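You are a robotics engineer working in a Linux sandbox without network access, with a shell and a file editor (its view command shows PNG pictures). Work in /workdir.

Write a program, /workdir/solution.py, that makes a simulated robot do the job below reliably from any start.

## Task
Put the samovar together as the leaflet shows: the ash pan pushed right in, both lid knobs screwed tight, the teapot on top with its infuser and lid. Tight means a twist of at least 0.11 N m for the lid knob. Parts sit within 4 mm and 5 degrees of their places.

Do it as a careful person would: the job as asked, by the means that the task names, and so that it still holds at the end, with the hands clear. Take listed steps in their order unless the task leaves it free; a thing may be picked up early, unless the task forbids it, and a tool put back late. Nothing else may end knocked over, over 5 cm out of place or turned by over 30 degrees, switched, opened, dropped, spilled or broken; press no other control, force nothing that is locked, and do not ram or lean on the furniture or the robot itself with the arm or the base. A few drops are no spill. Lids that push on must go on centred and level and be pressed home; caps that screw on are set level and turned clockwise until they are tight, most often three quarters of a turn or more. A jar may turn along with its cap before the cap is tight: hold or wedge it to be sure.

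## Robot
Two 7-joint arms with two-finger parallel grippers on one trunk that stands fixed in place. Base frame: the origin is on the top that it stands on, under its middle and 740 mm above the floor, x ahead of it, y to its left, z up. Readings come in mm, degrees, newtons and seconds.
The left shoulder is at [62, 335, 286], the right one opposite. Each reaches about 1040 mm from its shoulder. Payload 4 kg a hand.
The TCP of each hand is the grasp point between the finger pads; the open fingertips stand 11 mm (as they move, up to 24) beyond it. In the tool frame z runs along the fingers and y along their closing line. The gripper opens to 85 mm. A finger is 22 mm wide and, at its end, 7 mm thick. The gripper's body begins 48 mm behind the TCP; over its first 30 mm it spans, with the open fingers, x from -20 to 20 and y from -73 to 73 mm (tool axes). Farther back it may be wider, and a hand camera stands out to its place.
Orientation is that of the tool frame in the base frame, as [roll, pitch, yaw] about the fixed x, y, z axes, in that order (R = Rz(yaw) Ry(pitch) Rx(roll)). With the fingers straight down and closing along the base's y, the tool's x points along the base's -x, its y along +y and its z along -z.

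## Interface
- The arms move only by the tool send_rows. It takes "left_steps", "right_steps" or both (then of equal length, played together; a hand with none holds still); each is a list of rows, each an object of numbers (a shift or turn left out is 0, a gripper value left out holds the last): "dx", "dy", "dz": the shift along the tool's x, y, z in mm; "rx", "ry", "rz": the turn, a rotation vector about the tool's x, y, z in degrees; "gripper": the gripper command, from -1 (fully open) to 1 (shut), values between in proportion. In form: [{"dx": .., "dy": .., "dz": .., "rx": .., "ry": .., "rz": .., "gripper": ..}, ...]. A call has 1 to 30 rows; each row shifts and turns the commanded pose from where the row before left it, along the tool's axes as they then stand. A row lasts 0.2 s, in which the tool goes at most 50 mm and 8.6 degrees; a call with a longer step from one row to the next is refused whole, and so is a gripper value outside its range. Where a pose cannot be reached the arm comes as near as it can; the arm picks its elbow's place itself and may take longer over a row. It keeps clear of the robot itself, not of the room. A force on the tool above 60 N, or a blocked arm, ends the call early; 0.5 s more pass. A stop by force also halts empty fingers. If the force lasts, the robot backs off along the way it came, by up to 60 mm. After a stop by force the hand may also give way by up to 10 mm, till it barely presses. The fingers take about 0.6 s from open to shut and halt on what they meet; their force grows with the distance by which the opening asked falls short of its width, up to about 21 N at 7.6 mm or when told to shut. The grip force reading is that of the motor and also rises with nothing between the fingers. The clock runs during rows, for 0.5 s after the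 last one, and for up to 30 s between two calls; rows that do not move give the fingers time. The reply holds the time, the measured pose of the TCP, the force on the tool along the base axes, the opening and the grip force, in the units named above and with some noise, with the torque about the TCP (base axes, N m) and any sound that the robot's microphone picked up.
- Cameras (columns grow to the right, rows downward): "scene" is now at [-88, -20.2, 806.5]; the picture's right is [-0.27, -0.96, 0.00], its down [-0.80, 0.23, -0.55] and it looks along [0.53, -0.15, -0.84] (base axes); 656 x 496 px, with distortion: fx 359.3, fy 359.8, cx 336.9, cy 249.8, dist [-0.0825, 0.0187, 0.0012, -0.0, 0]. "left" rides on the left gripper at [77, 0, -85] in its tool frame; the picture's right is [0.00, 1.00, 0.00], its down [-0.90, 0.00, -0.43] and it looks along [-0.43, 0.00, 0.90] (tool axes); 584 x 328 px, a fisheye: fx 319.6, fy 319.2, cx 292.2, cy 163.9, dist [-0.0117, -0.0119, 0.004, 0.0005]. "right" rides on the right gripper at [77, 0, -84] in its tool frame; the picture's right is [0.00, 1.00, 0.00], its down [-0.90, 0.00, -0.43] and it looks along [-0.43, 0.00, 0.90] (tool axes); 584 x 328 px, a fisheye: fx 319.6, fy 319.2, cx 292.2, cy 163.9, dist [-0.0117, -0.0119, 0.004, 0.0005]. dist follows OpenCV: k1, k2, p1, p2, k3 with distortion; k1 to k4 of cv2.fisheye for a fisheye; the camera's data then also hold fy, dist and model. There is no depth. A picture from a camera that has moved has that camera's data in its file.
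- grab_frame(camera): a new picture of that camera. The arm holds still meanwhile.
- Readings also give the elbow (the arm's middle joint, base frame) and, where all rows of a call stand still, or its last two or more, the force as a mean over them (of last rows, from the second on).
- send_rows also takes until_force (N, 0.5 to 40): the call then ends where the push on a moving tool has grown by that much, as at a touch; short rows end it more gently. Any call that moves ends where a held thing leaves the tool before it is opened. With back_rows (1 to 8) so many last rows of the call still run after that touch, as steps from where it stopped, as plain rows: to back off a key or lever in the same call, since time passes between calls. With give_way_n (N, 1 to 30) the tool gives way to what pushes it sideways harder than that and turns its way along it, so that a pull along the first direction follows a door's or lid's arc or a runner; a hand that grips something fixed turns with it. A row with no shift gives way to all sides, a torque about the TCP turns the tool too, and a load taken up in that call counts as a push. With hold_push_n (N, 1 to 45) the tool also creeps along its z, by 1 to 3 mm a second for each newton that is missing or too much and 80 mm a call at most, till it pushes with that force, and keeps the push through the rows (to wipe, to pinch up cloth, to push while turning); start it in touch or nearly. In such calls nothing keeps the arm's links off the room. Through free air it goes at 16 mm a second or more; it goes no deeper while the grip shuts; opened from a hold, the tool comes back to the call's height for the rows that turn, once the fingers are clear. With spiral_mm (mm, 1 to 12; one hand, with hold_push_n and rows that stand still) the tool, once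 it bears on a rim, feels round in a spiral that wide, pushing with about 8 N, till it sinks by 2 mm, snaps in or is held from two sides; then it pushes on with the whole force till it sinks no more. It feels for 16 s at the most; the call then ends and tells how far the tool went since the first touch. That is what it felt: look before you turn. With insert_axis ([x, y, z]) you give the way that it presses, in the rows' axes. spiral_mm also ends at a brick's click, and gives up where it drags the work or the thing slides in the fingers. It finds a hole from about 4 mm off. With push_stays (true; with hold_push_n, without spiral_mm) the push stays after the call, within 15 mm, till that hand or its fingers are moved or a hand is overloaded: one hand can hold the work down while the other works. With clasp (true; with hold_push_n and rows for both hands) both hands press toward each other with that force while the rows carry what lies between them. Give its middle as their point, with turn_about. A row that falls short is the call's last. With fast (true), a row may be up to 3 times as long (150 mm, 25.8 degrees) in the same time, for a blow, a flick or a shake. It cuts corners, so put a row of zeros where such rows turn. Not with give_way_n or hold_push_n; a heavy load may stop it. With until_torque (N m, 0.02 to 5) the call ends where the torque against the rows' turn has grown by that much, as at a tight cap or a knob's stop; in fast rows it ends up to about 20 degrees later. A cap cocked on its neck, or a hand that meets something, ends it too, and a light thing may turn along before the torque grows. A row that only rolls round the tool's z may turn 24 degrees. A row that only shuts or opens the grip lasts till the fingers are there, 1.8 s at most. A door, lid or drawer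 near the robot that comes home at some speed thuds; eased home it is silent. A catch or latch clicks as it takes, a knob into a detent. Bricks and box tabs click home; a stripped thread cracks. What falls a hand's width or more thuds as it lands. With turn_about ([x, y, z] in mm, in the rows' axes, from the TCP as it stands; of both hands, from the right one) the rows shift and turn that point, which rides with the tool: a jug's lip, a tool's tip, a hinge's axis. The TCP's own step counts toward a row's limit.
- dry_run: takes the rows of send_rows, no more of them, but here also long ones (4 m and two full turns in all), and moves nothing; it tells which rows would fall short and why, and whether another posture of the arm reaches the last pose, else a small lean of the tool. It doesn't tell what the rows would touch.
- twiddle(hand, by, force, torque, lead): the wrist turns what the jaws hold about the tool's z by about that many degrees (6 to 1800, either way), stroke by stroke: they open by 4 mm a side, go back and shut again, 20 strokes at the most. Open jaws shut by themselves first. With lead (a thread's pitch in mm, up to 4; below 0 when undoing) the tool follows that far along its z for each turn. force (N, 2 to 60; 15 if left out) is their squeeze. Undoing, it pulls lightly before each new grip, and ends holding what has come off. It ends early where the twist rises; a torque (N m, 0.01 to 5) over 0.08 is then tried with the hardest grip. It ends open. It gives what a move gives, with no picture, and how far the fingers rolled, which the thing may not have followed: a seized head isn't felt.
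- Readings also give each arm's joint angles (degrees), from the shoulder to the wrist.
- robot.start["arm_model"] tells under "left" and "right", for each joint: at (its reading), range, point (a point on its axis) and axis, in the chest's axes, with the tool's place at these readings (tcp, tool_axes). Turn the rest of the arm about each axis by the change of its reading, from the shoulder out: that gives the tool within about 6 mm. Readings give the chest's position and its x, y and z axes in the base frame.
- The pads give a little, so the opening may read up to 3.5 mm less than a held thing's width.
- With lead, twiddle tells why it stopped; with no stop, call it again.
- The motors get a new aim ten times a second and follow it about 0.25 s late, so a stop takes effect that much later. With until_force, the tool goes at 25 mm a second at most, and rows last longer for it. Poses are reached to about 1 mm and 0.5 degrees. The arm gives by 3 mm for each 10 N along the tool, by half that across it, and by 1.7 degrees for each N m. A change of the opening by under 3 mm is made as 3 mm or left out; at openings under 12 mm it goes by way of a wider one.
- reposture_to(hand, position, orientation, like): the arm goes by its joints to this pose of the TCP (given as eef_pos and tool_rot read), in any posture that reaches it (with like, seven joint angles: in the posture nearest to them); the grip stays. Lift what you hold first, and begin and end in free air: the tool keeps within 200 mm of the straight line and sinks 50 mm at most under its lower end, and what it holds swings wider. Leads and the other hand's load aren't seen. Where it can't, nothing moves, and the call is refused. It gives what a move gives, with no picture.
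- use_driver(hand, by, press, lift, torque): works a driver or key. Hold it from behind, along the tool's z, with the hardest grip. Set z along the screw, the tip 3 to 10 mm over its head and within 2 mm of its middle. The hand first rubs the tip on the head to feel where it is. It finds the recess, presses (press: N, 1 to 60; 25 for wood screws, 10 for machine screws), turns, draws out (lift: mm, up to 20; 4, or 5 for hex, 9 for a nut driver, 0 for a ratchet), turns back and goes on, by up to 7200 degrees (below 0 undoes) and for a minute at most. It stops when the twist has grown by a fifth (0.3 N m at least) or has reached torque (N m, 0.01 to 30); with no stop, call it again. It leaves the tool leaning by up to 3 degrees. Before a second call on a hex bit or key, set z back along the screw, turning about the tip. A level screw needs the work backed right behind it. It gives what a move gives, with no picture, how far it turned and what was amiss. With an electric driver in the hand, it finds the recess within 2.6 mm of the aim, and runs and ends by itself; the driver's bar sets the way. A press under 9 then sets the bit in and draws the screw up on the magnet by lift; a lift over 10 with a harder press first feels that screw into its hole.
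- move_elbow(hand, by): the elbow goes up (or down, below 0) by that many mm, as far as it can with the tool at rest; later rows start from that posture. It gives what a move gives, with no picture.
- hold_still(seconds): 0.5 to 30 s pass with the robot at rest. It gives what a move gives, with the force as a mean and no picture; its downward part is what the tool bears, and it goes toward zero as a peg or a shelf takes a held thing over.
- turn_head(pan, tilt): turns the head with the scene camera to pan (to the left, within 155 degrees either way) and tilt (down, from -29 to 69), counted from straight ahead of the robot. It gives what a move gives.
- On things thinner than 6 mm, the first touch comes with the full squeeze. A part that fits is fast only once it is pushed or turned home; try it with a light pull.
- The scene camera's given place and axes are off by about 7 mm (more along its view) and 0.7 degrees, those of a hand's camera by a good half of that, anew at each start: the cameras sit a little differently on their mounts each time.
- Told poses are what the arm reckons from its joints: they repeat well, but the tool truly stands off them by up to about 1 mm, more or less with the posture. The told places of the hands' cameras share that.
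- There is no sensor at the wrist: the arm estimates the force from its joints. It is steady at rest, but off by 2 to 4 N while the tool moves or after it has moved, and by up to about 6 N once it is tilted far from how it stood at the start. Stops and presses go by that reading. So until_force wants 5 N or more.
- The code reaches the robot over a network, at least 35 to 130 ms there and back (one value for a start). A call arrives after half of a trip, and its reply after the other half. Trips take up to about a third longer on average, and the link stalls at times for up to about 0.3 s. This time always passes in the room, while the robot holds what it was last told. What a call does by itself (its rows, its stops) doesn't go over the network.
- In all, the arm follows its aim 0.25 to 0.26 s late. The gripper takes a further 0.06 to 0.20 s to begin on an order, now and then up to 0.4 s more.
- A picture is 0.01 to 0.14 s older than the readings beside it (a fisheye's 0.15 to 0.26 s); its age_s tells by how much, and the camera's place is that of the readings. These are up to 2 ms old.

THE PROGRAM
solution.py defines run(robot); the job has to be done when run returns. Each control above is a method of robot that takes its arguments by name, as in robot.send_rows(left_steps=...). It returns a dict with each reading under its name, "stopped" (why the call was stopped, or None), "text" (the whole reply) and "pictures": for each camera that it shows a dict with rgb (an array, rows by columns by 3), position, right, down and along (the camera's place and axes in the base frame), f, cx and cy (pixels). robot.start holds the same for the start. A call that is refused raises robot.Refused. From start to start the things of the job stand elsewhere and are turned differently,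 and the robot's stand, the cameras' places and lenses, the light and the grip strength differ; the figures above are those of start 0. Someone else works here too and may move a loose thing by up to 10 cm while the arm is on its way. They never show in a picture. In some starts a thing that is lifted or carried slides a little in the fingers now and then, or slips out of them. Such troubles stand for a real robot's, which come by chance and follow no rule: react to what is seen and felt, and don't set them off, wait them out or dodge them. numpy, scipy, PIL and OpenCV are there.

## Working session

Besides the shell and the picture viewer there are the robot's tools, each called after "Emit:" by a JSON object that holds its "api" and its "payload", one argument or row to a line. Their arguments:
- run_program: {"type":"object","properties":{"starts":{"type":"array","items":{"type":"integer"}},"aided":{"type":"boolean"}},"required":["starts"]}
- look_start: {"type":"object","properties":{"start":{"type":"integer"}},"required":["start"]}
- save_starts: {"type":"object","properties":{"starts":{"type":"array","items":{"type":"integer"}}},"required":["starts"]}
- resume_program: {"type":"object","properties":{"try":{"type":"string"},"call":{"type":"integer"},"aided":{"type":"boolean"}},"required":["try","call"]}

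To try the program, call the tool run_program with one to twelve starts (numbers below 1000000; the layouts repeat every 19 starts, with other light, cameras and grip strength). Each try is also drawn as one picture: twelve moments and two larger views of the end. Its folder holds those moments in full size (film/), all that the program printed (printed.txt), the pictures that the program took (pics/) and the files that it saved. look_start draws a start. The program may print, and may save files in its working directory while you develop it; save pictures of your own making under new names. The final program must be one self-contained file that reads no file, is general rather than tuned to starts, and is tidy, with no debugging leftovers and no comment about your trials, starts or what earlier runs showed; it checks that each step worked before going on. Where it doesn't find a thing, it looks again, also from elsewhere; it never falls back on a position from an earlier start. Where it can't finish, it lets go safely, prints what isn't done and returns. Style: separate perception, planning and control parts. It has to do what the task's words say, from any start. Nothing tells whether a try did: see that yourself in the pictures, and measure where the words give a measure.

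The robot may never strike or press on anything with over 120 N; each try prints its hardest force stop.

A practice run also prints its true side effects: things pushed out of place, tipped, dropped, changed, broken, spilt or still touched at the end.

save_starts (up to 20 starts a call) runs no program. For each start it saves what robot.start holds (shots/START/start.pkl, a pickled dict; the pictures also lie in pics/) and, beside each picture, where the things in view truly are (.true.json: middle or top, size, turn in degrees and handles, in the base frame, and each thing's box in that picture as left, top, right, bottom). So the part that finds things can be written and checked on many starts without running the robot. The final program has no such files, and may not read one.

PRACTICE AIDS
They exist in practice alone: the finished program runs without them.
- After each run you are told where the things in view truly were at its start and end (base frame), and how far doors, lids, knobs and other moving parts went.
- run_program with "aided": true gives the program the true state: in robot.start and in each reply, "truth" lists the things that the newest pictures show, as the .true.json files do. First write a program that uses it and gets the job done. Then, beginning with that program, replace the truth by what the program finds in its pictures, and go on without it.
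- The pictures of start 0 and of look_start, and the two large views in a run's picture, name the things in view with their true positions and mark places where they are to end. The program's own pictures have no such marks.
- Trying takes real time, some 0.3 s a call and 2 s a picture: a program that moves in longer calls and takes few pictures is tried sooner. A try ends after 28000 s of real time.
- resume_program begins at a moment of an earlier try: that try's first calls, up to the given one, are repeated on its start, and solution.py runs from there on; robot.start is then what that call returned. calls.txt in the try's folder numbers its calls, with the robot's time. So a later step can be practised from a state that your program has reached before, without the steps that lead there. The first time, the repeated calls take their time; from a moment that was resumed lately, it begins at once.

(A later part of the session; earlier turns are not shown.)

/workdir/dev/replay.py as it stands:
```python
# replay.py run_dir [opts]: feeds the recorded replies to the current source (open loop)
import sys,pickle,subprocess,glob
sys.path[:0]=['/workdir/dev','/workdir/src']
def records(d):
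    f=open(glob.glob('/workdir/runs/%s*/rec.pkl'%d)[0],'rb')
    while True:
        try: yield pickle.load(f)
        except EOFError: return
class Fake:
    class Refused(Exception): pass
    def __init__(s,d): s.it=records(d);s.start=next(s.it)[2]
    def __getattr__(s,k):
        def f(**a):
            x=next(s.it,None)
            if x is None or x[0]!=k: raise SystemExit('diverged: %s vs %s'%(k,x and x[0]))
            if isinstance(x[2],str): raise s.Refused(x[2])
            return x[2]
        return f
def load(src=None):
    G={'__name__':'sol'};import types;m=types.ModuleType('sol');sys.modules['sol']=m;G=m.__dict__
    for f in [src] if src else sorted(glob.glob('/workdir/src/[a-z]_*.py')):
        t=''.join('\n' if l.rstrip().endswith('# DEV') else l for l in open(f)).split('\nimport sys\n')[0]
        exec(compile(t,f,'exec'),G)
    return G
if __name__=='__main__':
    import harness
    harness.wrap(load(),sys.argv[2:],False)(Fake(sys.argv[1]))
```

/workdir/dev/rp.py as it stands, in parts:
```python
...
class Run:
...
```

```bash
cd /workdir; cat src/c_parts.py; ls runs/055_start2038 runs/055_start2038/pics | tail -70 | tr '\n' ' '
```

```text
from b_shape import *  # DEV


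def boiler_shape():
    s = Shape()
    s.box((-70, -70, 10.4), (-23.1, 70, 45.8), BRASS).box((23.1, -70, 10.4), (70, 70, 45.8), BRASS)
    s.box((-70, -70, 10.4), (70, 70, 14.4), BRASS).box((-70, -70, 38.8), (70, 70, 45.8), BRASS)
    s.box((-23.1, -69.8, 14.4), (23.1, 69, 38.8), HOLLOW).box((-70, 69, 10.4), (70, 70, 45.8), BRASS)
    for x in (-58, -46, -34.2, 34.2, 46, 58):
        s.lathe([(4.8, 0, BLACK), (0, 0, BLACK)], (x, -70.1, 25.8), Y)
    for x, y in itertools.product((-54, 54), repeat=2):
        s.lathe([(8, 0, BLACK), (8, 10.4, BLACK)], (x, y, 0))
    s.lathe([(50.3, 45.8, COPPER), (66, 54.3, COPPER), (72.5, 72.6, COPPER), (72.7, 139, COPPER), (71.2, 160.1, COPPER),
             (68, 160.1, IRON), (68, 70, IRON), (56.1, 54.6, STEEL), (22.3, 54.6, IRON), (22.3, 180, STEEL),
             (20.1, 180, HOLLOW), (20.1, 60, HOLLOW), (0, 60, HOLLOW)])
    s.moat = MOAT
    s.tube([(-69, 0, 72.2), (-120, 0, 72.2)], [6.9, 6.9], BRASS)
    s.lathe([(0, 59.8, BRASS), (10.8, 59.8, BRASS), (10.8, 86, BRASS), (5.9, 86, HOLLOW), (5.9, 79.7, HOLLOW),
             (0, 79.7, HOLLOW)], (-120, 0, 0))
    return s.tube([(-126, 0, 72.2), (-146.5, 0, 71.7), (-150.3, 0, 66.4), (-152.1, 0, 50.3)], [4.9] * 4, BRASS)


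def pan_shape():
    s = Shape().box((-22, 0, 0.3), (22, 57.2, 2.3), BLACK).box((-19.5, 57.2, 1.6), (19.5, 62.7, 19.1), BLACK)
    for low, high in ((-22, 0), (-19.7, 57.2)), ((19.7, 0), (22, 57.2)), ((-22, 54.5), (22, 57.2)), ((-22, 0), (22, 3)):
        s.box((*low, 0.3), (*high, 20.8), BLACK)
    return s.box((-29, -2, 0), (29, 0, 27.8), BRASS).box((-6.8, -41.7, 8.4), (6.8, -2, 21.7), BROWN)


def handle_shape():
    s = Shape().lathe([(0, 0, BRASS), (4, 0, BRASS), (4.7, 1.9, BRASS), (4.7, 20.4, BRASS), (8, 20.4, BRASS),
                       (8, 22.8, BRASS), (4, 22.8, BRASS), (4, 26.6, BRASS)])
    return s.rounded_box((-4.1, -14.7, 25.6), (4.1, 14.7, 46.9), 2.5, BROWN)


def lid_shape():
    s = Shape().lathe([(64.6, 0, COPPER), (64.6, 5.9, COPPER), (72.2, 5.9, COPPER), (72.2, 8.8, COPPER),
                       (27.7, 15.4, COPPER), (27.7, 29.8, COPPER), (24.1, 29.8, COPPER), (24.1, 14.3, COPPER),
                       (62.6, 5.9, COPPER), (62.6, 0, COPPER), (64.6, 0, COPPER)])
    for x in (-STUD, STUD):
        s.lathe([(7, 8, BRASS), (7, 19.9, BRASS), (2.7, 19.9, BRASS), (2.7, 31.5, BRASS), (0, 31.5, BRASS)], (x, 0, 0))
    return s


def teapot_shape():
    s = Shape().lathe([(0, 0, TEAL), (24.1, 0, TEAL), (24.1, 5.4, TEAL), (32.5, 5.4, TEAL), (36.8, 14, TEAL),
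                       (41, 22.7, CREAM), (41, 32.3, TEAL), (39.7, 40, TEAL), (36.4, 47.5, TEAL), (29.5, 55.6, TEAL),
                       (25.8, 59.3, TEAL), (25.8, 71.3, CREAM), (22, 71.3, ANY), (22, 10, ANY), (0, 10, ANY)])
    s.tube([(-39, 0, 25), (-55.5, 0, 31.5), (-61, 0, 54), (-70.5, 0, 61)], [5] * 4, TEAL)
    return s.tube([(27, 0, 48.3), (55, 0, 51.8), (64.3, 0, 47.4), (67.5, 0, 35), (61.5, 0, 22.6), (35, 0, 20.2)], [4] * 6, BLACK)


def leaflet_shape():
    """The leaflet and its strut, with a margin."""
    s = Shape().box((-222, 0, -8), (222, 309, 10), CREAM, LEAFLET_FACE)
    return s.box((-222, 0, -10), (222, 272, 8), CREAM, shift(y=96.5) @ turn(X, 102))


STUD = 55.0  # from the middle of the lid
BOILER_TOP = 163.0
MOAT = 22.3, 68.0, 68.0  # the water space round the boiler's chimney
LEAFLET_FACE = shift(y=-96.5) @ turn(X, 62)
BLOCK = np.array([80, 22, 15.2])
TABLE_DEPTH = 860.0
SHAPES = dict(
    boiler=boiler_shape(), pan=pan_shape(), handle=handle_shape(), lid=lid_shape(), teapot=teapot_shape(),
    leaflet=leaflet_shape(),
    insert=Shape().lathe([(0, 0, IRON), (16.5, 0, IRON), (18.1, 2.8, IRON), (18.1, 90, IRON), (22.5, 90, IRON),
                          (22.5, 100.4, IRON), (21.2, 102, IRON), (15, 102, HOLLOW), (15, 5, HOLLOW), (0, 5, HOLLOW)]),
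    knob=Shape().lathe([(0, 8, HOLLOW), (3.5, 8, HOLLOW), (3.5, 0, BRASS), (8.4, 0, BRASS), (8.4, 11.4, BLACK),
                        (10.8, 14.6, BLACK), (10.8, 28.4, BLACK), (8.1, 32.8, BLACK), (0, 32.8, BLACK)]),
    ring=Shape().lathe([(24.5, 0, BRASS), (28.8, 0, BRASS), (28.8, 31.9, BRASS), (25.1, 31.9, BRASS), (24.5, 0, BRASS)]),
    infuser=Shape().lathe([(0, 0, STEEL), (17.4, 0, STEEL), (21, 5.8, STEEL), (21, 39, STEEL), (25.8, 39, STEEL),
                           (25.8, 50.5, STEEL), (19.1, 50.5, IRON), (19.1, 4, STEEL), (0, 4, STEEL)]),
    potlid=Shape().lathe([(0, 0, TEAL), (18, 0, TEAL), (18, 6, TEAL), (26, 6, TEAL), (26, 7.6, TEAL),
                          (17.2, 12, TEAL), (7.4, 13.8, BLACK), (7.4, 27.2, BLACK), (5, 30.3, BLACK), (0, 30.3, BLACK)]),
    block=Shape().box(BLOCK * (-1, -1, 0), BLOCK, WOOD).lathe(
        [(9.8, 15.2, WOOD), (9.8, 30, WOOD), (5.6, 30, BROWN), (5.6, 17, BROWN), (0, 17, BROWN)], (-56, 0, 0)),
    mast=Shape().tube([(0, 0, 0), (0, 0, 42)], [52, 52], ANY).box((-130, -27, 42), (92, 27, 102), ANY)
    .tube([(-15, 0, 100), (-160, 0, 720)], [30, 30], ANY),
    foot=Shape().tube([(0, 0, 0), (0, 0, 280)], [55, 55], ANY),
    head=Shape().tube([(-110, 0, 700), (-110, 0, 900)], [90, 90], ANY),
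    wall=Shape().box((-1500, 0, 0), (1500, 400, 1500), ANY),
)
for each in SHAPES.values():
    each.done()

# How often a part looks the same in one turn about its own axis.
ROUND = 24
REPEATS = dict(boiler=1, pan=1, handle=2, insert=ROUND, lid=2, knob=ROUND, ring=ROUND, teapot=1, infuser=ROUND,
               potlid=ROUND, block=1, leaflet=1)

# The materials that give a thing away.
SIGNS = dict(boiler=[COPPER, BRASS, HOLLOW, IRON], lid=[COPPER], block=[WOOD], teapot=[TEAL], potlid=[TEAL], ring=[BRASS],
             pan=[BLACK, BROWN], insert=[IRON, HOLLOW], infuser=[IRON], knob=[BLACK, BRASS], handle=[BROWN, BRASS])

# The turns about the vertical through its body by which a thing is easily mistaken.
FLIPS = dict(boiler=(0, 90, 180, 270), teapot=(0, 180), block=(0, 180), pan=(0, 180))
PAN_BODY = 0, 30, 10

# The ways that a part can rest on the table, as turns about its x and y axes; the first is upright.
RESTS = dict(
    pan=[(0, 0), (-90, 0), (187, 0), (-90, 83), (-90, -83)], handle=[(0, 0), (0, 99), (0, 180)], insert=[(0, 0), (0, 87), (0, 180)],
    lid=[(0, 0), (180, 0)], knob=[(0, 0), (0, 90), (0, 180)], ring=[(0, 0), (0, 90)],
    teapot=[(0, 0), (105, 0), (-105, 0), (180, 0)], infuser=[(0, 0), (0, 82), (0, 180)], potlid=[(0, 0), (0, 133)],
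    boiler=[(0, 0)], block=[(0, 0)], leaflet=[(0, 0)],
)

# The ways that a part can be put down. From a tilt, the teapot's lid rights itself and the teapot sinks on its side.
PUTS = dict(RESTS, potlid=[(0, 0), (0, 25), (0, 133)], teapot=[(0, 0), (130, 0), (-130, 0), (180, 0)])


def touching(kind, R, x, y, floor=0.0):
    """The pose of a part that is so turned and touches the floor with its middle over (x, y)."""
    middle = R @ SHAPES[kind].centre
    return pose((x - middle[0], y - middle[1], floor - (SHAPES[kind].hull @ R[2]).min()), R)


def resting(kind, rest, x=0.0, y=0.0, yaw=0.0, floor=0.0):
    return touching(kind, rotation(Z, yaw) @ rotation(Y, rest[1]) @ rotation(X, rest[0]), x, y, floor)


def all_rests(kind):
    """Ways to rest that are spread evenly over all that a part can take when it leans on something."""
    if REPEATS[kind] == ROUND:
        return [(0, tilt) for tilt in range(20, 161, 28)]
    return [(137.5 * i, float(np.degrees(np.arcsin(s)))) for i, s in enumerate(np.linspace(0.97, -0.97, 40)[:40 // REPEATS[kind]])]


def alike(kind, T):
    """All poses in which the part looks and works as it does at T."""
    return np.array([T @ turn(Z, 360 * i / REPEATS[kind]) for i in range(REPEATS[kind])])


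def nearest_alike(kind, T, near):
    """Of the poses in which the part looks and works as it does at T, the one that is turned most like near."""
    if REPEATS[kind] == ROUND:
        return pose(T[:3, 3], swing(near[:3, 2], T[:3, 2]) @ near[:3, :3])
    return min(alike(kind, T), key=lambda each: gap(each, near)[1])


def finger_tip(opening):
    """How far the fingertips stand beyond the TCP."""
    return np.sqrt(57.0 ** 2 - (opening / 2 - 6.2) ** 2) - 33.0


# The straight edges of a pad that its hand's camera sees, from the middle of its inner face's tip.
PAD_LINES = np.array([[(-11, 0.12, -35), (-11, 0.12, -7)], [(-5, 0, 0.13), (5, 0, 0.13)],
                      [(9.5, 1, -0.85), (9.5, 6, -0.85)], [(11, 1.8, -35), (11, 1.8, -6)],
                      [(11, 6.75, -35), (11, 6.75, -6)], [(11, 1.5, -37.22), (11, 6.5, -37.22)]])


def fingers_shape(opening):
    """What a hand's camera sees of its own gripper, in the tool's frame."""
    s, y, tip = Shape(), opening / 2, finger_tip(opening)
    for side in (1, -1):
        s.box((-11, side * y, tip - 37.5), (11, side * (y + 7), tip), BLACK)
        s.box((-9, side * (y + 7), tip - 52), (9, side * (y + 14), tip - 6), BLACK)
        s.box((-19.5, side * (y - 1), tip - 56), (19.5, side * (y + 13), tip - 38), BLACK)
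        coupler = shift(0, side * (y + 17), tip - 48) @ turn(X, side * (36 - opening / 3))
        s.box((-14, -11, -45), (14, 11, 6), BLACK, coupler)
        knuckle = shift(0, side * (y + 6), tip - 45) @ turn(X, -side * np.degrees(np.arcsin((y - 6.2) / 57)))
        s.box((-20, -8, -57), (20, 8, 0), BLACK, knuckle)
    return s.done()


@dataclass(eq=False)
class Grip:
    T: np.ndarray  # the tool in the part's frame
    width: float
    lean: float  # of the tool from the part's axis
    spread: float  # the opening with which the hand comes and goes
    cost: float
    blind: bool = False  # the hand's camera can't tell how the part lies in the fingers
    give: float = 4.0  # by how much the opening may differ from the width


def lean_cost(lean):
    return abs(lean) * (0.5 if lean > 0 else 0.8)


def grips_at(point, width, holds, headings=(0,), leans=range(-165, 181, 15)):
    """Grips across a point. Each hold says how far from the pads' tips and middles the point lies."""
    found = []
    for yaw, lean, (rank, (depth, aside)) in itertools.product(headings, leans, enumerate(holds)):
        side = np.sign(np.sin(np.radians(2 * lean)).round(6))
        if side or not aside:
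            T = pose(point, rotation(Z, yaw)) @ turn(Y, 180 + lean) @ shift(aside * side, 0, depth - finger_tip(width))
            cost = 6 * rank + lean_cost(lean)
            found += [Grip(T, width, lean, width + 14, cost), Grip(T, width, lean, width + 7, cost + 20)]
    return found


def grips_by_the_ends(length):
    """Grips for a short round part that lies too close to something to be taken by its sides."""
    T = shift(z=length / 2) @ turn(X, 90) @ turn(Y, 90)
    return [Grip(T @ shift(z=depth - finger_tip(length)), length, 90, length + 10, 110) for depth in (6, 3)]


def rough_grips(kind, T):
    """Grips from all sides about the middle of a part that lies at T. It may turn as the fingers shut."""
    found = []
    for yaw, lean, depth in itertools.product(range(0, 360, 20), (0, 20, -20, 40, -40), (5, 0)):
        tool = inverse(T) @ pose(apply(T, SHAPES[kind].centre), rotation(Z, yaw)) @ turn(Y, 180 + lean)
        across = apply(inverse(tool), SHAPES[kind].hull)[:, 1]
        width = np.ptp(across)
        if width < 78:
            tool = tool @ shift(0, across.min() + width / 2, depth - finger_tip(width))
            found.append(Grip(tool, width, lean, width + 7, width + 0.3 * abs(lean) - 3 * depth, True, max(width - 6, 4)))
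    return found


def pan_grips():
    """Next to the pan's front plate, the fingers can't slip far when they push."""
    near, far = (grips_at((0, y, 15), 14, [(8, 0), (5, 0)], (90, -90)) for y in (-19, -29))
    for grip in near + far:
        grip.blind = grip.T[1, 0] < -0.3
        grip.cost += 10 * grip.blind + 30 * (grip in far)
    return near + far


def handle_grips():
    """A handle that lies flat leaves room for no more than the pads' tips or corners; upside down, it offers its pin."""
    good = grips_at((0, 0, 37), 29.3, [(8, 0), (5, 0)], leans=range(-75, 76, 15))
    scant = grips_at((0, 0, 32), 29.3, [(3, -8)], leans=(45, -45, 60, -60, 75, -75))
    scant += grips_at((0, 0, 35), 29.3, [(2.5, 0)], leans=(90, -90))
    scant += grips_at((0, 0, 5), 9.4, [(3, -5)], leans=(120, -120, 135, -135, 150, -150))
    return good + [replace(grip, cost=grip.cost + 12) for grip in scant]


# Grips on the boiler's rim, across from its slot.
RIM = [Grip(shift(0, 70.3, 152) @ turn(Z, yaw) @ turn(Y, 180 + lean) @ shift(z=10 - finger_tip(6)), 6, lean, 28, 0.3 * abs(lean))
       for yaw in (0, 180) for lean in (0, 25, -25, 50)]

# Grips for a teapot that has toppled. It swings least when its foot is held squarely and by the flanks.
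TEAPOT_FOOT = [replace(grip, cost=180 - abs(grip.lean) + grip.spread + 60 * abs(grip.T[0, 1]))
               for depth, leans in ((2.5, [180]), (2, [170, -170]), (1, [160, -160]), (-0.5, [150, -150]))
               for grip in grips_at((0, 0, 2), 48.2, [(depth, 0)], range(0, 360, 15), leans)]
TEAPOT_NECK = grips_at((0, 0, 71.5), 51.6, [(7, 0)], range(0, 360, 15), (60, -60, 75, -75, 90, -90, 105, -105))

GRIPS = dict(
    pan=pan_grips(),
    handle=handle_grips(),
    insert=grips_at((0, 0, 96), 45, [(5.5, 0), (3, 0)]),
    lid=grips_at((0, 0, 23.5), 55.3, [(5.5, 0), (3, 0), (3, 4)], range(0, 180, 15), range(-60, 61, 15)),
    knob=grips_at((0, 0, 22), 21.4, [(6, 0), (6, -5), (3, -4)]) + grips_by_the_ends(32.8),
    ring=grips_at((0, 0, 19), 57.6, [(10, 0), (6, 0)]),
    teapot=grips_at((0, 0, 66.5), 51.6, [(5, 0), (3, 0)], range(0, 360, 15), range(-60, 61, 15)),
    infuser=grips_at((0, 0, 45), 51.6, [(5, 0), (3, 0)]),
    potlid=grips_at((0, 0, 22), 14.8, [(6, 0), (3.5, 0), (3, 4)]) + grips_at((0, 0, 7), 52, [(6, 0)], leans=(75, 90, -75, -90)),
)


@dataclass
class Seat:
    """Where a part belongs, in the frame of the boiler, and how it goes in."""
    name: str
    on: str
    place: tuple
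    depth: float
    way: tuple = (0, 0, -1)
    thread: float = 0.0  # how far it is screwed on after it bears
    play: float = 0.0  # how far off its carrier's middle it surely goes in
    proof: float = 0.28  # how well its model must suit a picture to tell it from the empty seat


SEATS = [
    Seat("pan", "boiler", (0, -70, 15.7), 63, (0, 1, 0)),
    Seat("handle", "boiler", (-120, 0, 66.4), 20),
    Seat("insert", "boiler", (0, 0, 90.2), 90, proof=0.42),
    Seat("lid", "boiler", (0, 0, 154.3), 22),
    Seat("knob 1", "lid", (-STUD, 0, 175.0), 12, thread=3.1),
    Seat("knob 2", "lid", (STUD, 0, 175.0), 12, thread=3.1),
    Seat("ring", "insert", (0, 0, 184.1), 7, play=1.2),
    Seat("teapot", "ring", (0, 0, 210.3), 5.7, play=0.6),
    Seat("infuser", "teapot", (0, 0, 242.9), 39, play=0.8, proof=0.47),
    Seat("potlid", "infuser", (0, 0, 287.9), 5.5, play=0.5, proof=0.54),
]
SEAT_OF = {seat.name: seat for seat in SEATS}
PLACES = {"boiler": np.eye(4), **{seat.name: pose(seat.place) for seat in SEATS}}


def kind_of(name):
    return name.split()[0]
515_right.json 515_right.png 518_right.json 518_right.png 524_scene.json 524_scene.png 526_right.json 526_right.png 528_right.json 528_right.png 529_scene.json 529_scene.png 532_right.json 532_right.png 535_right.json 535_right.png 541_scene.json 541_scene.png 543_right.json 543_right.png 545_right.json 545_right.png 546_scene.json 546_scene.png 550_right.json 550_right.png 553_right.json 553_right.png 559_scene.json 559_scene.png 561_right.json 561_right.png 563_right.json 563_right.png 564_scene.json 564_scene.png 567_right.json 567_right.png 570_right.json 570_right.png 576_scene.json 576_scene.png 578_right.json 578_right.png 580_right.json 580_right.png 581_scene.json 581_scene.png 585_right.json 585_right.png 588_right.json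 588_right.png 594_scene.json 594_scene.png 596_right.json 596_right.png 598_right.json 598_right.png 599_scene.json 599_scene.png 603_right.json 603_right.png 606_right.json 606_right.png 612_scene.json 612_scene.png 614_right.json 614_right.png 616_right.json 616_right.png 
```

```bash
cd /workdir; cat dev/mont.py | head -30; ls runs/055_start2038/pics | grep png | awk -F_ '$1>=375 && $1<=440' | tr '\n' ' '; grep -n "" runs/055_start2038/calls.txt | sed -n 394,403p | cut -c1-400
```

```text
import sys,cv2,numpy as np
out=sys.argv[1];cols=int(sys.argv[2]);sc=float(sys.argv[3]);fs=sys.argv[4:]
ims=[]
for f in fs:
    i=cv2.imread(f); i=cv2.resize(i,None,fx=sc,fy=sc,interpolation=cv2.INTER_CUBIC if sc>1 else cv2.INTER_AREA)
    cv2.putText(i,f.split('/')[-1][:-4],(4,14),0,0.5,(0,255,255),1);ims.append(i)
H=max(i.shape[0] for i in ims);W=max(i.shape[1] for i in ims)
rows=(len(ims)+cols-1)//cols
M=np.zeros((rows*H,cols*W,3),np.uint8)
for k,i in enumerate(ims): M[k//cols*H:k//cols*H+i.shape[0],k%cols*W:k%cols*W+i.shape[1]]=i
cv2.imwrite(out,M)
375_left.png 377_left.png 379_left.png 380_scene.png 385_right.png 388_right.png 396_right.png 398_right.png 403_right.png 405_right.png 406_scene.png 409_right.png 412_right.png 419_scene.png 421_right.png 423_right.png 424_scene.png 427_right.png 430_right.png 436_scene.png 438_right.png 440_right.png 394:394 857.2 s send_rows
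395:395 857.2 s grab_frame
396:396 858.2 s send_rows
397:397 859.5 s send_rows
398:398 861.3 s send_rows
399:399 862.9 s send_rows
400:400 864.0 s send_rows
401:401 864.1 s grab_frame
402:402 867.3 s reposture_to
403:403 867.4 s grab_frame
```

```bash
cd /workdir; P=runs/055_start2038/pics; dev/py dev/mont.py /tmp/m.png 3 1 $P/403_right.png $P/405_right.png $P/409_right.png $P/412_right.png $P/421_right.png $P/423_right.png $P/427_right.png $P/430_right.png $P/438_right.png; grep -n "^\[39[4-9]\|^\[40[0-1]" runs/055_start2038/printed.txt | cut -c1-300 | head -30
```

```text
(no output)
```

View /tmp/m.png

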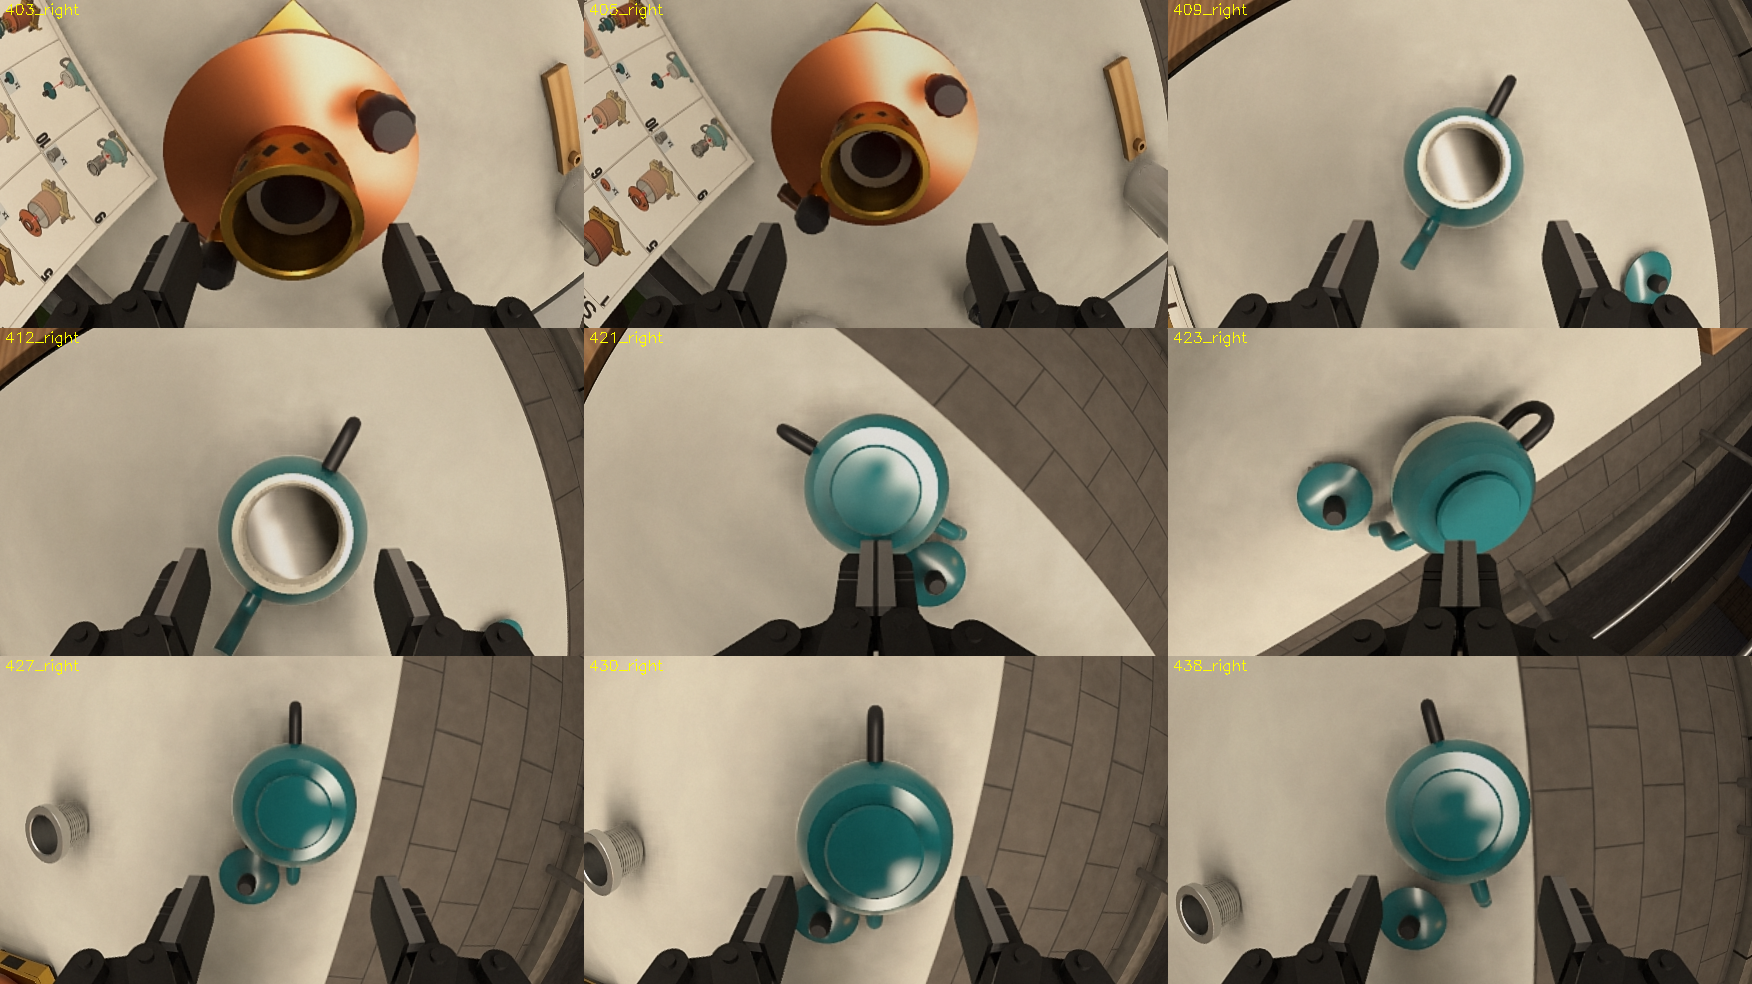

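```bash
cd /workdir; cat dev/rp.py; cat src/h_control.py
```

```text
# helpers to rebuild pictures of a recorded run: R=Run('019'); w=R.watcher(n); p=R.pic(n,w)
import sys;sys.path[:0]=['/workdir/dev','/workdir/src']
from vt import *
from i_job import *
from replay import records
import glob,re
from harness import NAMES as TN
class Run:
    def __init__(s,d):
        s.d=glob.glob('/workdir/runs/%s*'%d)[0];s.L=list(records(d));s.rig=Rig(type('R',(),{'start':s.L[0][2]}))
    def state(s,n):
        k=max(k for k in (int(re.findall(r'state(\d+)',f)[0]) for f in glob.glob(s.d+'/state*.pkl')) if k<=n)
        return pickle.load(open(s.d+'/state%d.pkl'%k,'rb'))
    def watcher(s,n):
        d=s.state(n)[0];w=Watcher();w.__dict__.update(d,world=World(**d['world']));return w
    def at(s,n):
        s.rig.reading=[r for k,a,r in s.L[:n+1] if not isinstance(r,str) and 'left_eef_pos' in r][-1];return s.rig
    def pic(s,n,w):
        k,a,r=s.L[n];return w.picture(a['camera'],r['pictures'][a['camera']],s.at(n).bodies())
    def truth(s,n,name): return [t for t in s.L[n][2]['truth'] if TN.get(t['name'])==name]
    def frames(s,cam=None): return [i for i,(k,a,r) in enumerate(s.L) if k=='grab_frame' and cam in(None,a['camera'])]
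    def cases(s,kind=None):
        f=open(s.d+'/cases.pkl','rb')
        while True:
            try: k,ns,a,d=pickle.load(f)
            except EOFError: return
            if kind in(None,k): yield k,ns,a,d
    def case(s,c):
        k,ns,a,d=copy.deepcopy(c);w=Watcher();w.__dict__.update({x:y for x,y in d.items() if y is not None},world=World(**d['world']))
        return w,[s.pic(n,w) for n in ns],a
def vec(T): return np.r_[T[:3,3],rotvec(T[:3,:3])]
def raw(R,n,sc=1): k,a,r=R.L[n];return cv2.resize(r['pictures'][a['camera']]['rgb'][...,::-1].copy(),None,fx=sc,fy=sc)
from g_plan import *  # DEV
from f_watch import *  # DEV

# ======================================================================================
# Control
# ======================================================================================


class Rig:
    """The robot's controls, with poses as matrices."""

    def __init__(self, robot):
        self.robot, self.reading = robot, robot.start
        chest = pose(self.reading["chest position"], np.array(self.reading["chest axes"]).T)
        self.arms = {hand: Arm(self.reading["arm_model"][hand], chest) for hand in HANDS}
        self.aims = {hand: self.tool(hand) for hand in HANDS}  # the commanded poses, from which rows go on

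    def call(self, control, **arguments):
        """Runs a control and returns why it stopped early, if it did."""
        try:
            self.reading = getattr(self.robot, control)(**arguments)
        except self.robot.Refused as refusal:
            raise Trouble(f"{control} was refused: {refusal}") from refusal
        return self.reading["stopped"]

    def move(self, hand, aim, control, arguments):
        stopped = self.call(control, **arguments)
        distance, angle = gap(aim, self.tool(hand))
        if not stopped and ("out of reach" in self.reading["text"] or control == "reposture_to" and (distance > 6 or angle > 4)):
            stopped = "the arm fell short"
            self.arms[hand].shun(self.posture(hand))
        self.aims[hand] = self.tool(hand) if stopped else aim
        return stopped

    def posture(self, hand):
        return np.array(self.reading[f"{hand}_joint angles"], float)

    def postures(self):
        return {hand: self.posture(hand) for hand in HANDS}

    def tool(self, hand):
        R = Rotation.from_euler("xyz", self.reading[f"{hand}_tool_rot"], degrees=True).as_matrix()
        return pose(self.reading[f"{hand}_eef_pos"], R)

    def opening(self, hand):
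        return self.reading[f"{hand}_opening"]

    def force(self, hand):
        return np.array(self.reading[f"{hand}_contact_force"], float)

    def bodies(self):
        return {hand: (arm.balls(self.posture(hand), self.opening(hand)), self.tool(hand), self.opening(hand))
                for hand, arm in self.arms.items()}

    def open_to(self, hand, opening):
        self.call("send_rows", **{f"{hand}_steps": [{"gripper": float(np.clip(1 - opening / 42.5, -1, 1))}]})

    def line(self, hand, target, step=25.0, **options):
        """Moves the tool straight to a pose, by about that many mm a row."""
        start = self.aims[hand]
        distance, angle = gap(start, target)
        count = int(np.clip(np.ceil(max(distance / step, angle / 5)), 1, 30))
        poses = [between(start, target, i / count) for i in range(count + 1)]
        moves = [inverse(a) @ b for a, b in zip(poses, poses[1:])]
        rows = [dict(zip(("dx", "dy", "dz", "rx", "ry", "rz"), map(float, [*m[:3, 3], *rotvec(m[:3, :3])]))) for m in moves]
        return self.move(hand, target, "send_rows", {f"{hand}_steps": rows, **options})

    def feel(self, hand, target, step=5.0, force=8.0, near=0.0):
        """Moves towards a pose till the tool bears on something. Unless that is near the pose, it tries once more."""
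        last = None
        for _ in range(4):
            stopped, here = self.line(hand, target, step, until_force=force), self.tool(hand)
            if not stopped or gap(here, target)[0] < near or (last is not None and gap(last, here)[0] < 1.5):
                break
            last = here
        return stopped

    def roll_to(self, hand, angle):
        """Turns the last joint alone to that angle."""
        return self.swing_to(hand, np.append(self.posture(hand)[:6], angle))

    def swing_to(self, hand, q):
        """Goes to a posture by the joints."""
        T = self.arms[hand].tool_pose(q)
        angles = Rotation.from_matrix(T[:3, :3]).as_euler("xyz", degrees=True)
        return self.move(hand, T, "reposture_to", dict(hand=hand, position=T[:3, 3].tolist(), orientation=angles.tolist(), like=q.tolist()))

    def twiddle(self, hand, **options):
        stopped = self.call("twiddle", hand=hand, **options)
        self.aims[hand] = self.tool(hand)
        return stopped

    def frame(self, camera):
        return self.robot.grab_frame(camera=camera)["pictures"][camera]
```

```bash
cd /workdir; cat > /tmp/a.py <<'E'
from rp import *
R=Run('055_start2038')
for n in list(range(378,384))+list(range(394,401))+list(range(413,419))+list(range(431,437))+list(range(449,455)):
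    k,a,r=R.L[n]
    if isinstance(r,str): print(n,k,r);continue
    t=[ (np.round(t.get('middle',t.get('top')),1), t.get('turn'), ) for t in r.get('truth',[]) if TN.get(t['name'])=='teapot']
    print(n,k,r['right_eef_pos'],r['right_tool_rot'],r['right_contact_force'],r['right_opening'],r['right_grasp_force'],r['stopped'],r.get('sound'),t)
print([t for t in R.L[413][2]['truth'] if TN.get(t['name'])=='teapot'])
E
cp /tmp/a.py dev/_a.py; dev/py dev/_a.py; grep -l "lean -1[5-8]0\|lean 1[5-8]0" runs/0[45]*/printed.txt | xargs grep -H "TAKE teapot.*lean -\?1[5-8]0" | cut -c1-130 | awk -F: '{print}' | head -60
```

```text
Traceback (most recent call last):
  File "/workdir/dev/_a.py", line 6, in <module>
    t=[ (np.round(t.get('middle',t.get('top')),1), t.get('turn'), ) for t in r.get('truth',[]) if TN.get(t['name'])=='teapot']
         ~~~~~~~~^^^^^^^^^^^^^^^^^^^^^^^^^^^^^^^^
TypeError: unsupported operand type(s) for *: 'NoneType' and 'float'
```

```bash
cd /workdir; cat > dev/_a.py <<'E'
from rp import *
R=Run('055_start2038')
print([t for t in R.L[413][2]['truth'] if TN.get(t['name'])=='teapot'])
for n in list(range(378,384))+list(range(394,401))+list(range(413,419))+list(range(431,437))+list(range(449,455)):
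    k,a,r=R.L[n]
    if isinstance(r,str): print(n,k,r);continue
    print(n,k,r['right_eef_pos'],r['right_tool_rot'],r['right_contact_force'],r['right_opening'],r['right_grasp_force'],r['stopped'],r.get('sound'))
E
dev/py dev/_a.py; grep -H "TAKE teapot.*lean -\?1[5-8]0" runs/0[45]*/printed.txt | cut -c1-130 | head -60
```

```text
[{'name': 'enamel teapot', 'centre': [783.0, -313.0, 36.0], 'size': [146.0, 80.0, 72.0], 'yaw': 16.0, 'tilt': 180, 'foot_top_z': [0.0, 72.0]}]
378 send_rows [820.5, -140.4, 97.5] [-179.7, -29.9, -13.9] [-0.8, 0.3, -0.1] 65.6 0.0 None None
379 send_rows [830.8, -142.8, 80.2] [-179.8, -29.9, -13.9] [-1.7, 0.2, -0.5] 65.6 0.0 None None
380 send_rows [830.8, -142.6, 81.2] [-179.9, -30.0, -13.8] [-1.4, 0.7, 1.2] 52.0 38.9 None None
381 send_rows [831.0, -143.0, 95.4] [-179.8, -29.9, -13.9] [0.4, 1.0, -4.8] 52.0 38.5 None None
382 send_rows [830.8, -142.7, 150.2] [-179.7, -30.0, -13.5] [0.6, -0.1, -0.6] 0.0 19.1 stopped in row 3 (right hand): the held thing left the tool; the commanded pose is now the measured one None
383 send_rows [830.7, -143.0, 150.2] [-179.8, -30.0, -13.5] [0.6, -0.2, -0.6] 0.0 20.4 stopped in row 1 (right hand): the held thing left the tool; the commanded pose is now the measured one None
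394 send_rows [767.0, -300.8, 118.1] [179.9, -11.9, 14.4] [-1.4, 1.3, -1.6] 62.8 0.1 None NoneTraceback (most recent call last):
  File "/workdir/dev/_a.py", line 7, in <module>
    print(n,k,r['right_eef_pos'],r['right_tool_rot'],r['right_contact_force'],r['right_opening'],r['right_grasp_force'],r['stopped'],r.get('sound'))
              ~^^^^^^^^^^^^^^^^^
KeyError: 'right_eef_pos'
```

```bash
cd /workdir; sed -i 's/if isinstance(r,str):.*/if isinstance(r,str) or k=="grab_frame": continue/' dev/_a.py; dev/py dev/_a.py | tail -n +8; grep -H "TAKE teapot" runs/0[345]*/log.txt 2>/dev/null| grep "lean -\?1[5-8]0" | cut -c1-130 | head -60; ls runs/055_start2038 | grep -v state; cat dev/log
```

```text
394 send_rows [767.0, -300.8, 118.1] [179.9, -11.9, 14.4] [-1.4, 1.3, -1.6] 62.8 0.1 None None
396 send_rows [769.4, -299.1, 112.0] [179.2, -10.2, 14.4] [0.9, 0.5, -0.4] 62.8 0.0 None None
397 send_rows [773.3, -298.5, 92.4] [179.2, -10.3, 14.5] [-0.5, 2.6, -1.6] 62.8 0.0 None None
398 send_rows [774.1, -298.0, 98.0] [179.4, -10.6, 14.5] [-1.3, 1.2, 3.2] 0.0 28.5 None None
399 send_rows [774.0, -298.0, 97.9] [179.4, -10.6, 14.5] [-1.9, 0.9, -2.7] 62.4 0.1 None None
400 send_rows [756.3, -303.8, 163.9] [179.8, -11.8, 14.5] [-0.3, 0.8, -1.5] 62.4 0.1 None None
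414 send_rows [776.9, -312.5, 108.8] [177.7, -10.1, 16.4] [-0.1, -1.2, -2.3] 62.4 0.1 None None
415 send_rows [780.5, -311.9, 88.8] [177.7, -10.1, 16.4] [-0.3, 0.5, 0.0] 62.4 0.0 None None
416 send_rows [782.5, -314.9, 99.9] [177.2, -10.6, 16.4] [-0.9, -2.1, 8.9] 0.0 30.6 None None
417 send_rows [782.4, -314.7, 99.5] [177.2, -10.6, 16.4] [0.8, 1.0, -2.2] 62.8 0.0 None None
418 send_rows [765.0, -315.3, 163.1] [178.5, -11.3, 16.6] [-1.3, -1.8, -2.0] 62.8 0.1 None None
432 send_rows [788.4, -338.9, 108.4] [-178.9, -9.9, 12.7] [-0.7, -0.5, -1.5] 62.8 0.1 None None
433 send_rows [791.5, -337.6, 88.6] [-178.9, -9.9, 12.7] [0.0, -0.1, -1.3] 62.8 0.0 None None
434 send_rows [795.4, -338.2, 98.4] [-179.1, -10.4, 12.6] [0.2, -0.5, 7.5] 0.0 29.6 None None
435 send_rows [795.4, -338.2, 98.4] [-179.1, -10.4, 12.6] [-2.0, 0.0, -2.1] 62.8 0.1 None None
436 send_rows [778.8, -340.1, 162.3] [-179.8, -10.1, 12.7] [-1.0, 1.1, -0.9] 62.8 0.1 None None
449 send_rows [791.0, -319.5, 109.9] [179.8, 10.4, -141.6] [0.8, -0.6, -0.2] 62.8 0.2 None None
450 send_rows [793.4, -317.5, 90.0] [179.8, 10.4, -141.6] [-1.9, -0.6, 0.5] 62.8 0.0 None None
451 send_rows [794.9, -318.4, 98.0] [-180.0, 10.6, -141.6] [-2.0, -0.5, 5.6] 0.0 28.9 None None
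452 send_rows [794.9, -318.3, 97.8] [-180.0, 10.6, -141.6] [-0.3, -0.1, -3.3] 62.0 0.1 None None
453 send_rows [780.5, -328.7, 163.4] [179.4, 11.3, -141.8] [-2.6, 1.0, -1.9] 62.0 0.0 None None
calls.txt
cases.pkl
film
film.png
pics
printed.txt
rec.pkl
solution.py
trace.txt
#!/bin/bash
# log RUN [from to]: condensed trace
f=$(ls -d /workdir/runs/$1*| head -1)/trace.txt; [ -f $f ] || f=${f%trace.txt}printed.txt
awk -v a=${2:-0} -v b=${3:-99999} '{ if (match($0,/^\[[0-9]+/)) n=substr($0,2,RLENGTH-1)+0; if (n>=a && n<=b) print }' $f | sed 's/stopped in row \([0-9]*\) ([a-z]* hand): the force on the tool changed.*/STOP/; s/  */ /g; s/est-true //; s/\[ /[/g; s/ \]/]/g; s/ c[0-9]*\]/]/' | cut -c1-${W:-190}
```

```bash
cd /workdir; for f in runs/*/trace.txt runs/0[23]*/printed.txt; do grep -H -A12 "TAKE teapot.*lean -\?1[5-8]0" $f 2>/dev/null | grep "TAKE\|Trouble\|STATE" | cut -c1-150; done | grep -v 055_start2038 | head -120
```

```text
runs/047_start251/trace.txt:[71 t165 c46] TAKE teapot left table [159. 104.] lean 180 w 48.2 cost 109 [ -15.   29.    0.   97.   -0.   54. -111.] [ 30
runs/047_start251/trace.txt-[94 t213 c48] Trouble: the teapot is not where it was
runs/047_start251/trace.txt-[94 t213 c48] STATE teapot
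runs/047_start251/trace.txt-[103 t238 c64] Trouble: there is no way to bring the teapot to its seat
runs/047_start251/trace.txt-[103 t238 c64] STATE teapot
runs/047_start251/trace.txt-[104 t238 c66] TAKE teapot left table [652. 450.] lean -15 w 51.6 cost 46 [ 37.  19. -28. 132.   1.  43. -36.] [ -17.   41
runs/049_start256/trace.txt:[52 t138 c54] TAKE teapot left table [185. 144.] lean 180 w 48.2 cost 92 [21. 32.  0. 90. -2. 56. 88.] [ 12.  33.   0. 127
runs/049_start256/trace.txt-[66 t178 c55] Trouble: stopped (left hand): the held thing left the tool; the commanded pose is now the measured one
runs/049_start256/trace.txt-[66 t178 c55] STATE teapot
runs/049_start256/trace.txt-[71 t190 c69] Trouble: there is no way to bring the teapot to its seat
runs/049_start256/trace.txt-[71 t190 c69] STATE teapot
runs/049_start256/trace.txt-[72 t190 c70] TAKE teapot right table [353. 222.] lean 90 w 51.6 cost 79 [71. 55. -0. 53. 11. 74. 69.] [ 32.  64. -11.  60
runs/049_start256/trace.txt:[146 t346 c119] TAKE teapot right table [116. 146.] lean 180 w 48.2 cost 116 [99. 37. -0. 81.  0. 62.  1.] [ 93.  59. -23.
runs/049_start256/trace.txt-[169 t398 c123] Trouble: the teapot is not where it was
runs/049_start256/trace.txt-[169 t398 c123] STATE teapot
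runs/052_start248/trace.txt:[55 t149 c50] TAKE teapot left table [277. 160.] lean 170 w 48.2 cost 127 [ 64.  65.   0. 101.  54.  82. 131.] [ 56.  44. 
runs/052_start248/trace.txt-[62 t171 c51] Trouble: the teapot lies otherwise than planned
runs/052_start248/trace.txt-[63 t172 c51] STATE teapot
runs/052_start248/trace.txt:[64 t172 c53] TAKE teapot left table [274. 160.] lean 180 w 48.2 cost 131 [ 61.  73.   0.  86.  50.  94. 153.] [ 62.  41. 
runs/052_start248/trace.txt-[87 t208 c54] Trouble: the teapot is not where it was
runs/052_start248/trace.txt-[87 t208 c54] STATE teapot
runs/052_start248/trace.txt-[96 t234 c67] Trouble: there is no way to bring the teapot to its seat
runs/052_start248/trace.txt-[96 t234 c67] STATE teapot
runs/052_start248/trace.txt-[97 t234 c67] TAKE teapot left table [276. 195.] lean 75 w 51.6 cost 66 [ -4.  38.   0. 111. -20.  66. -64.] [  56.   43. 
```

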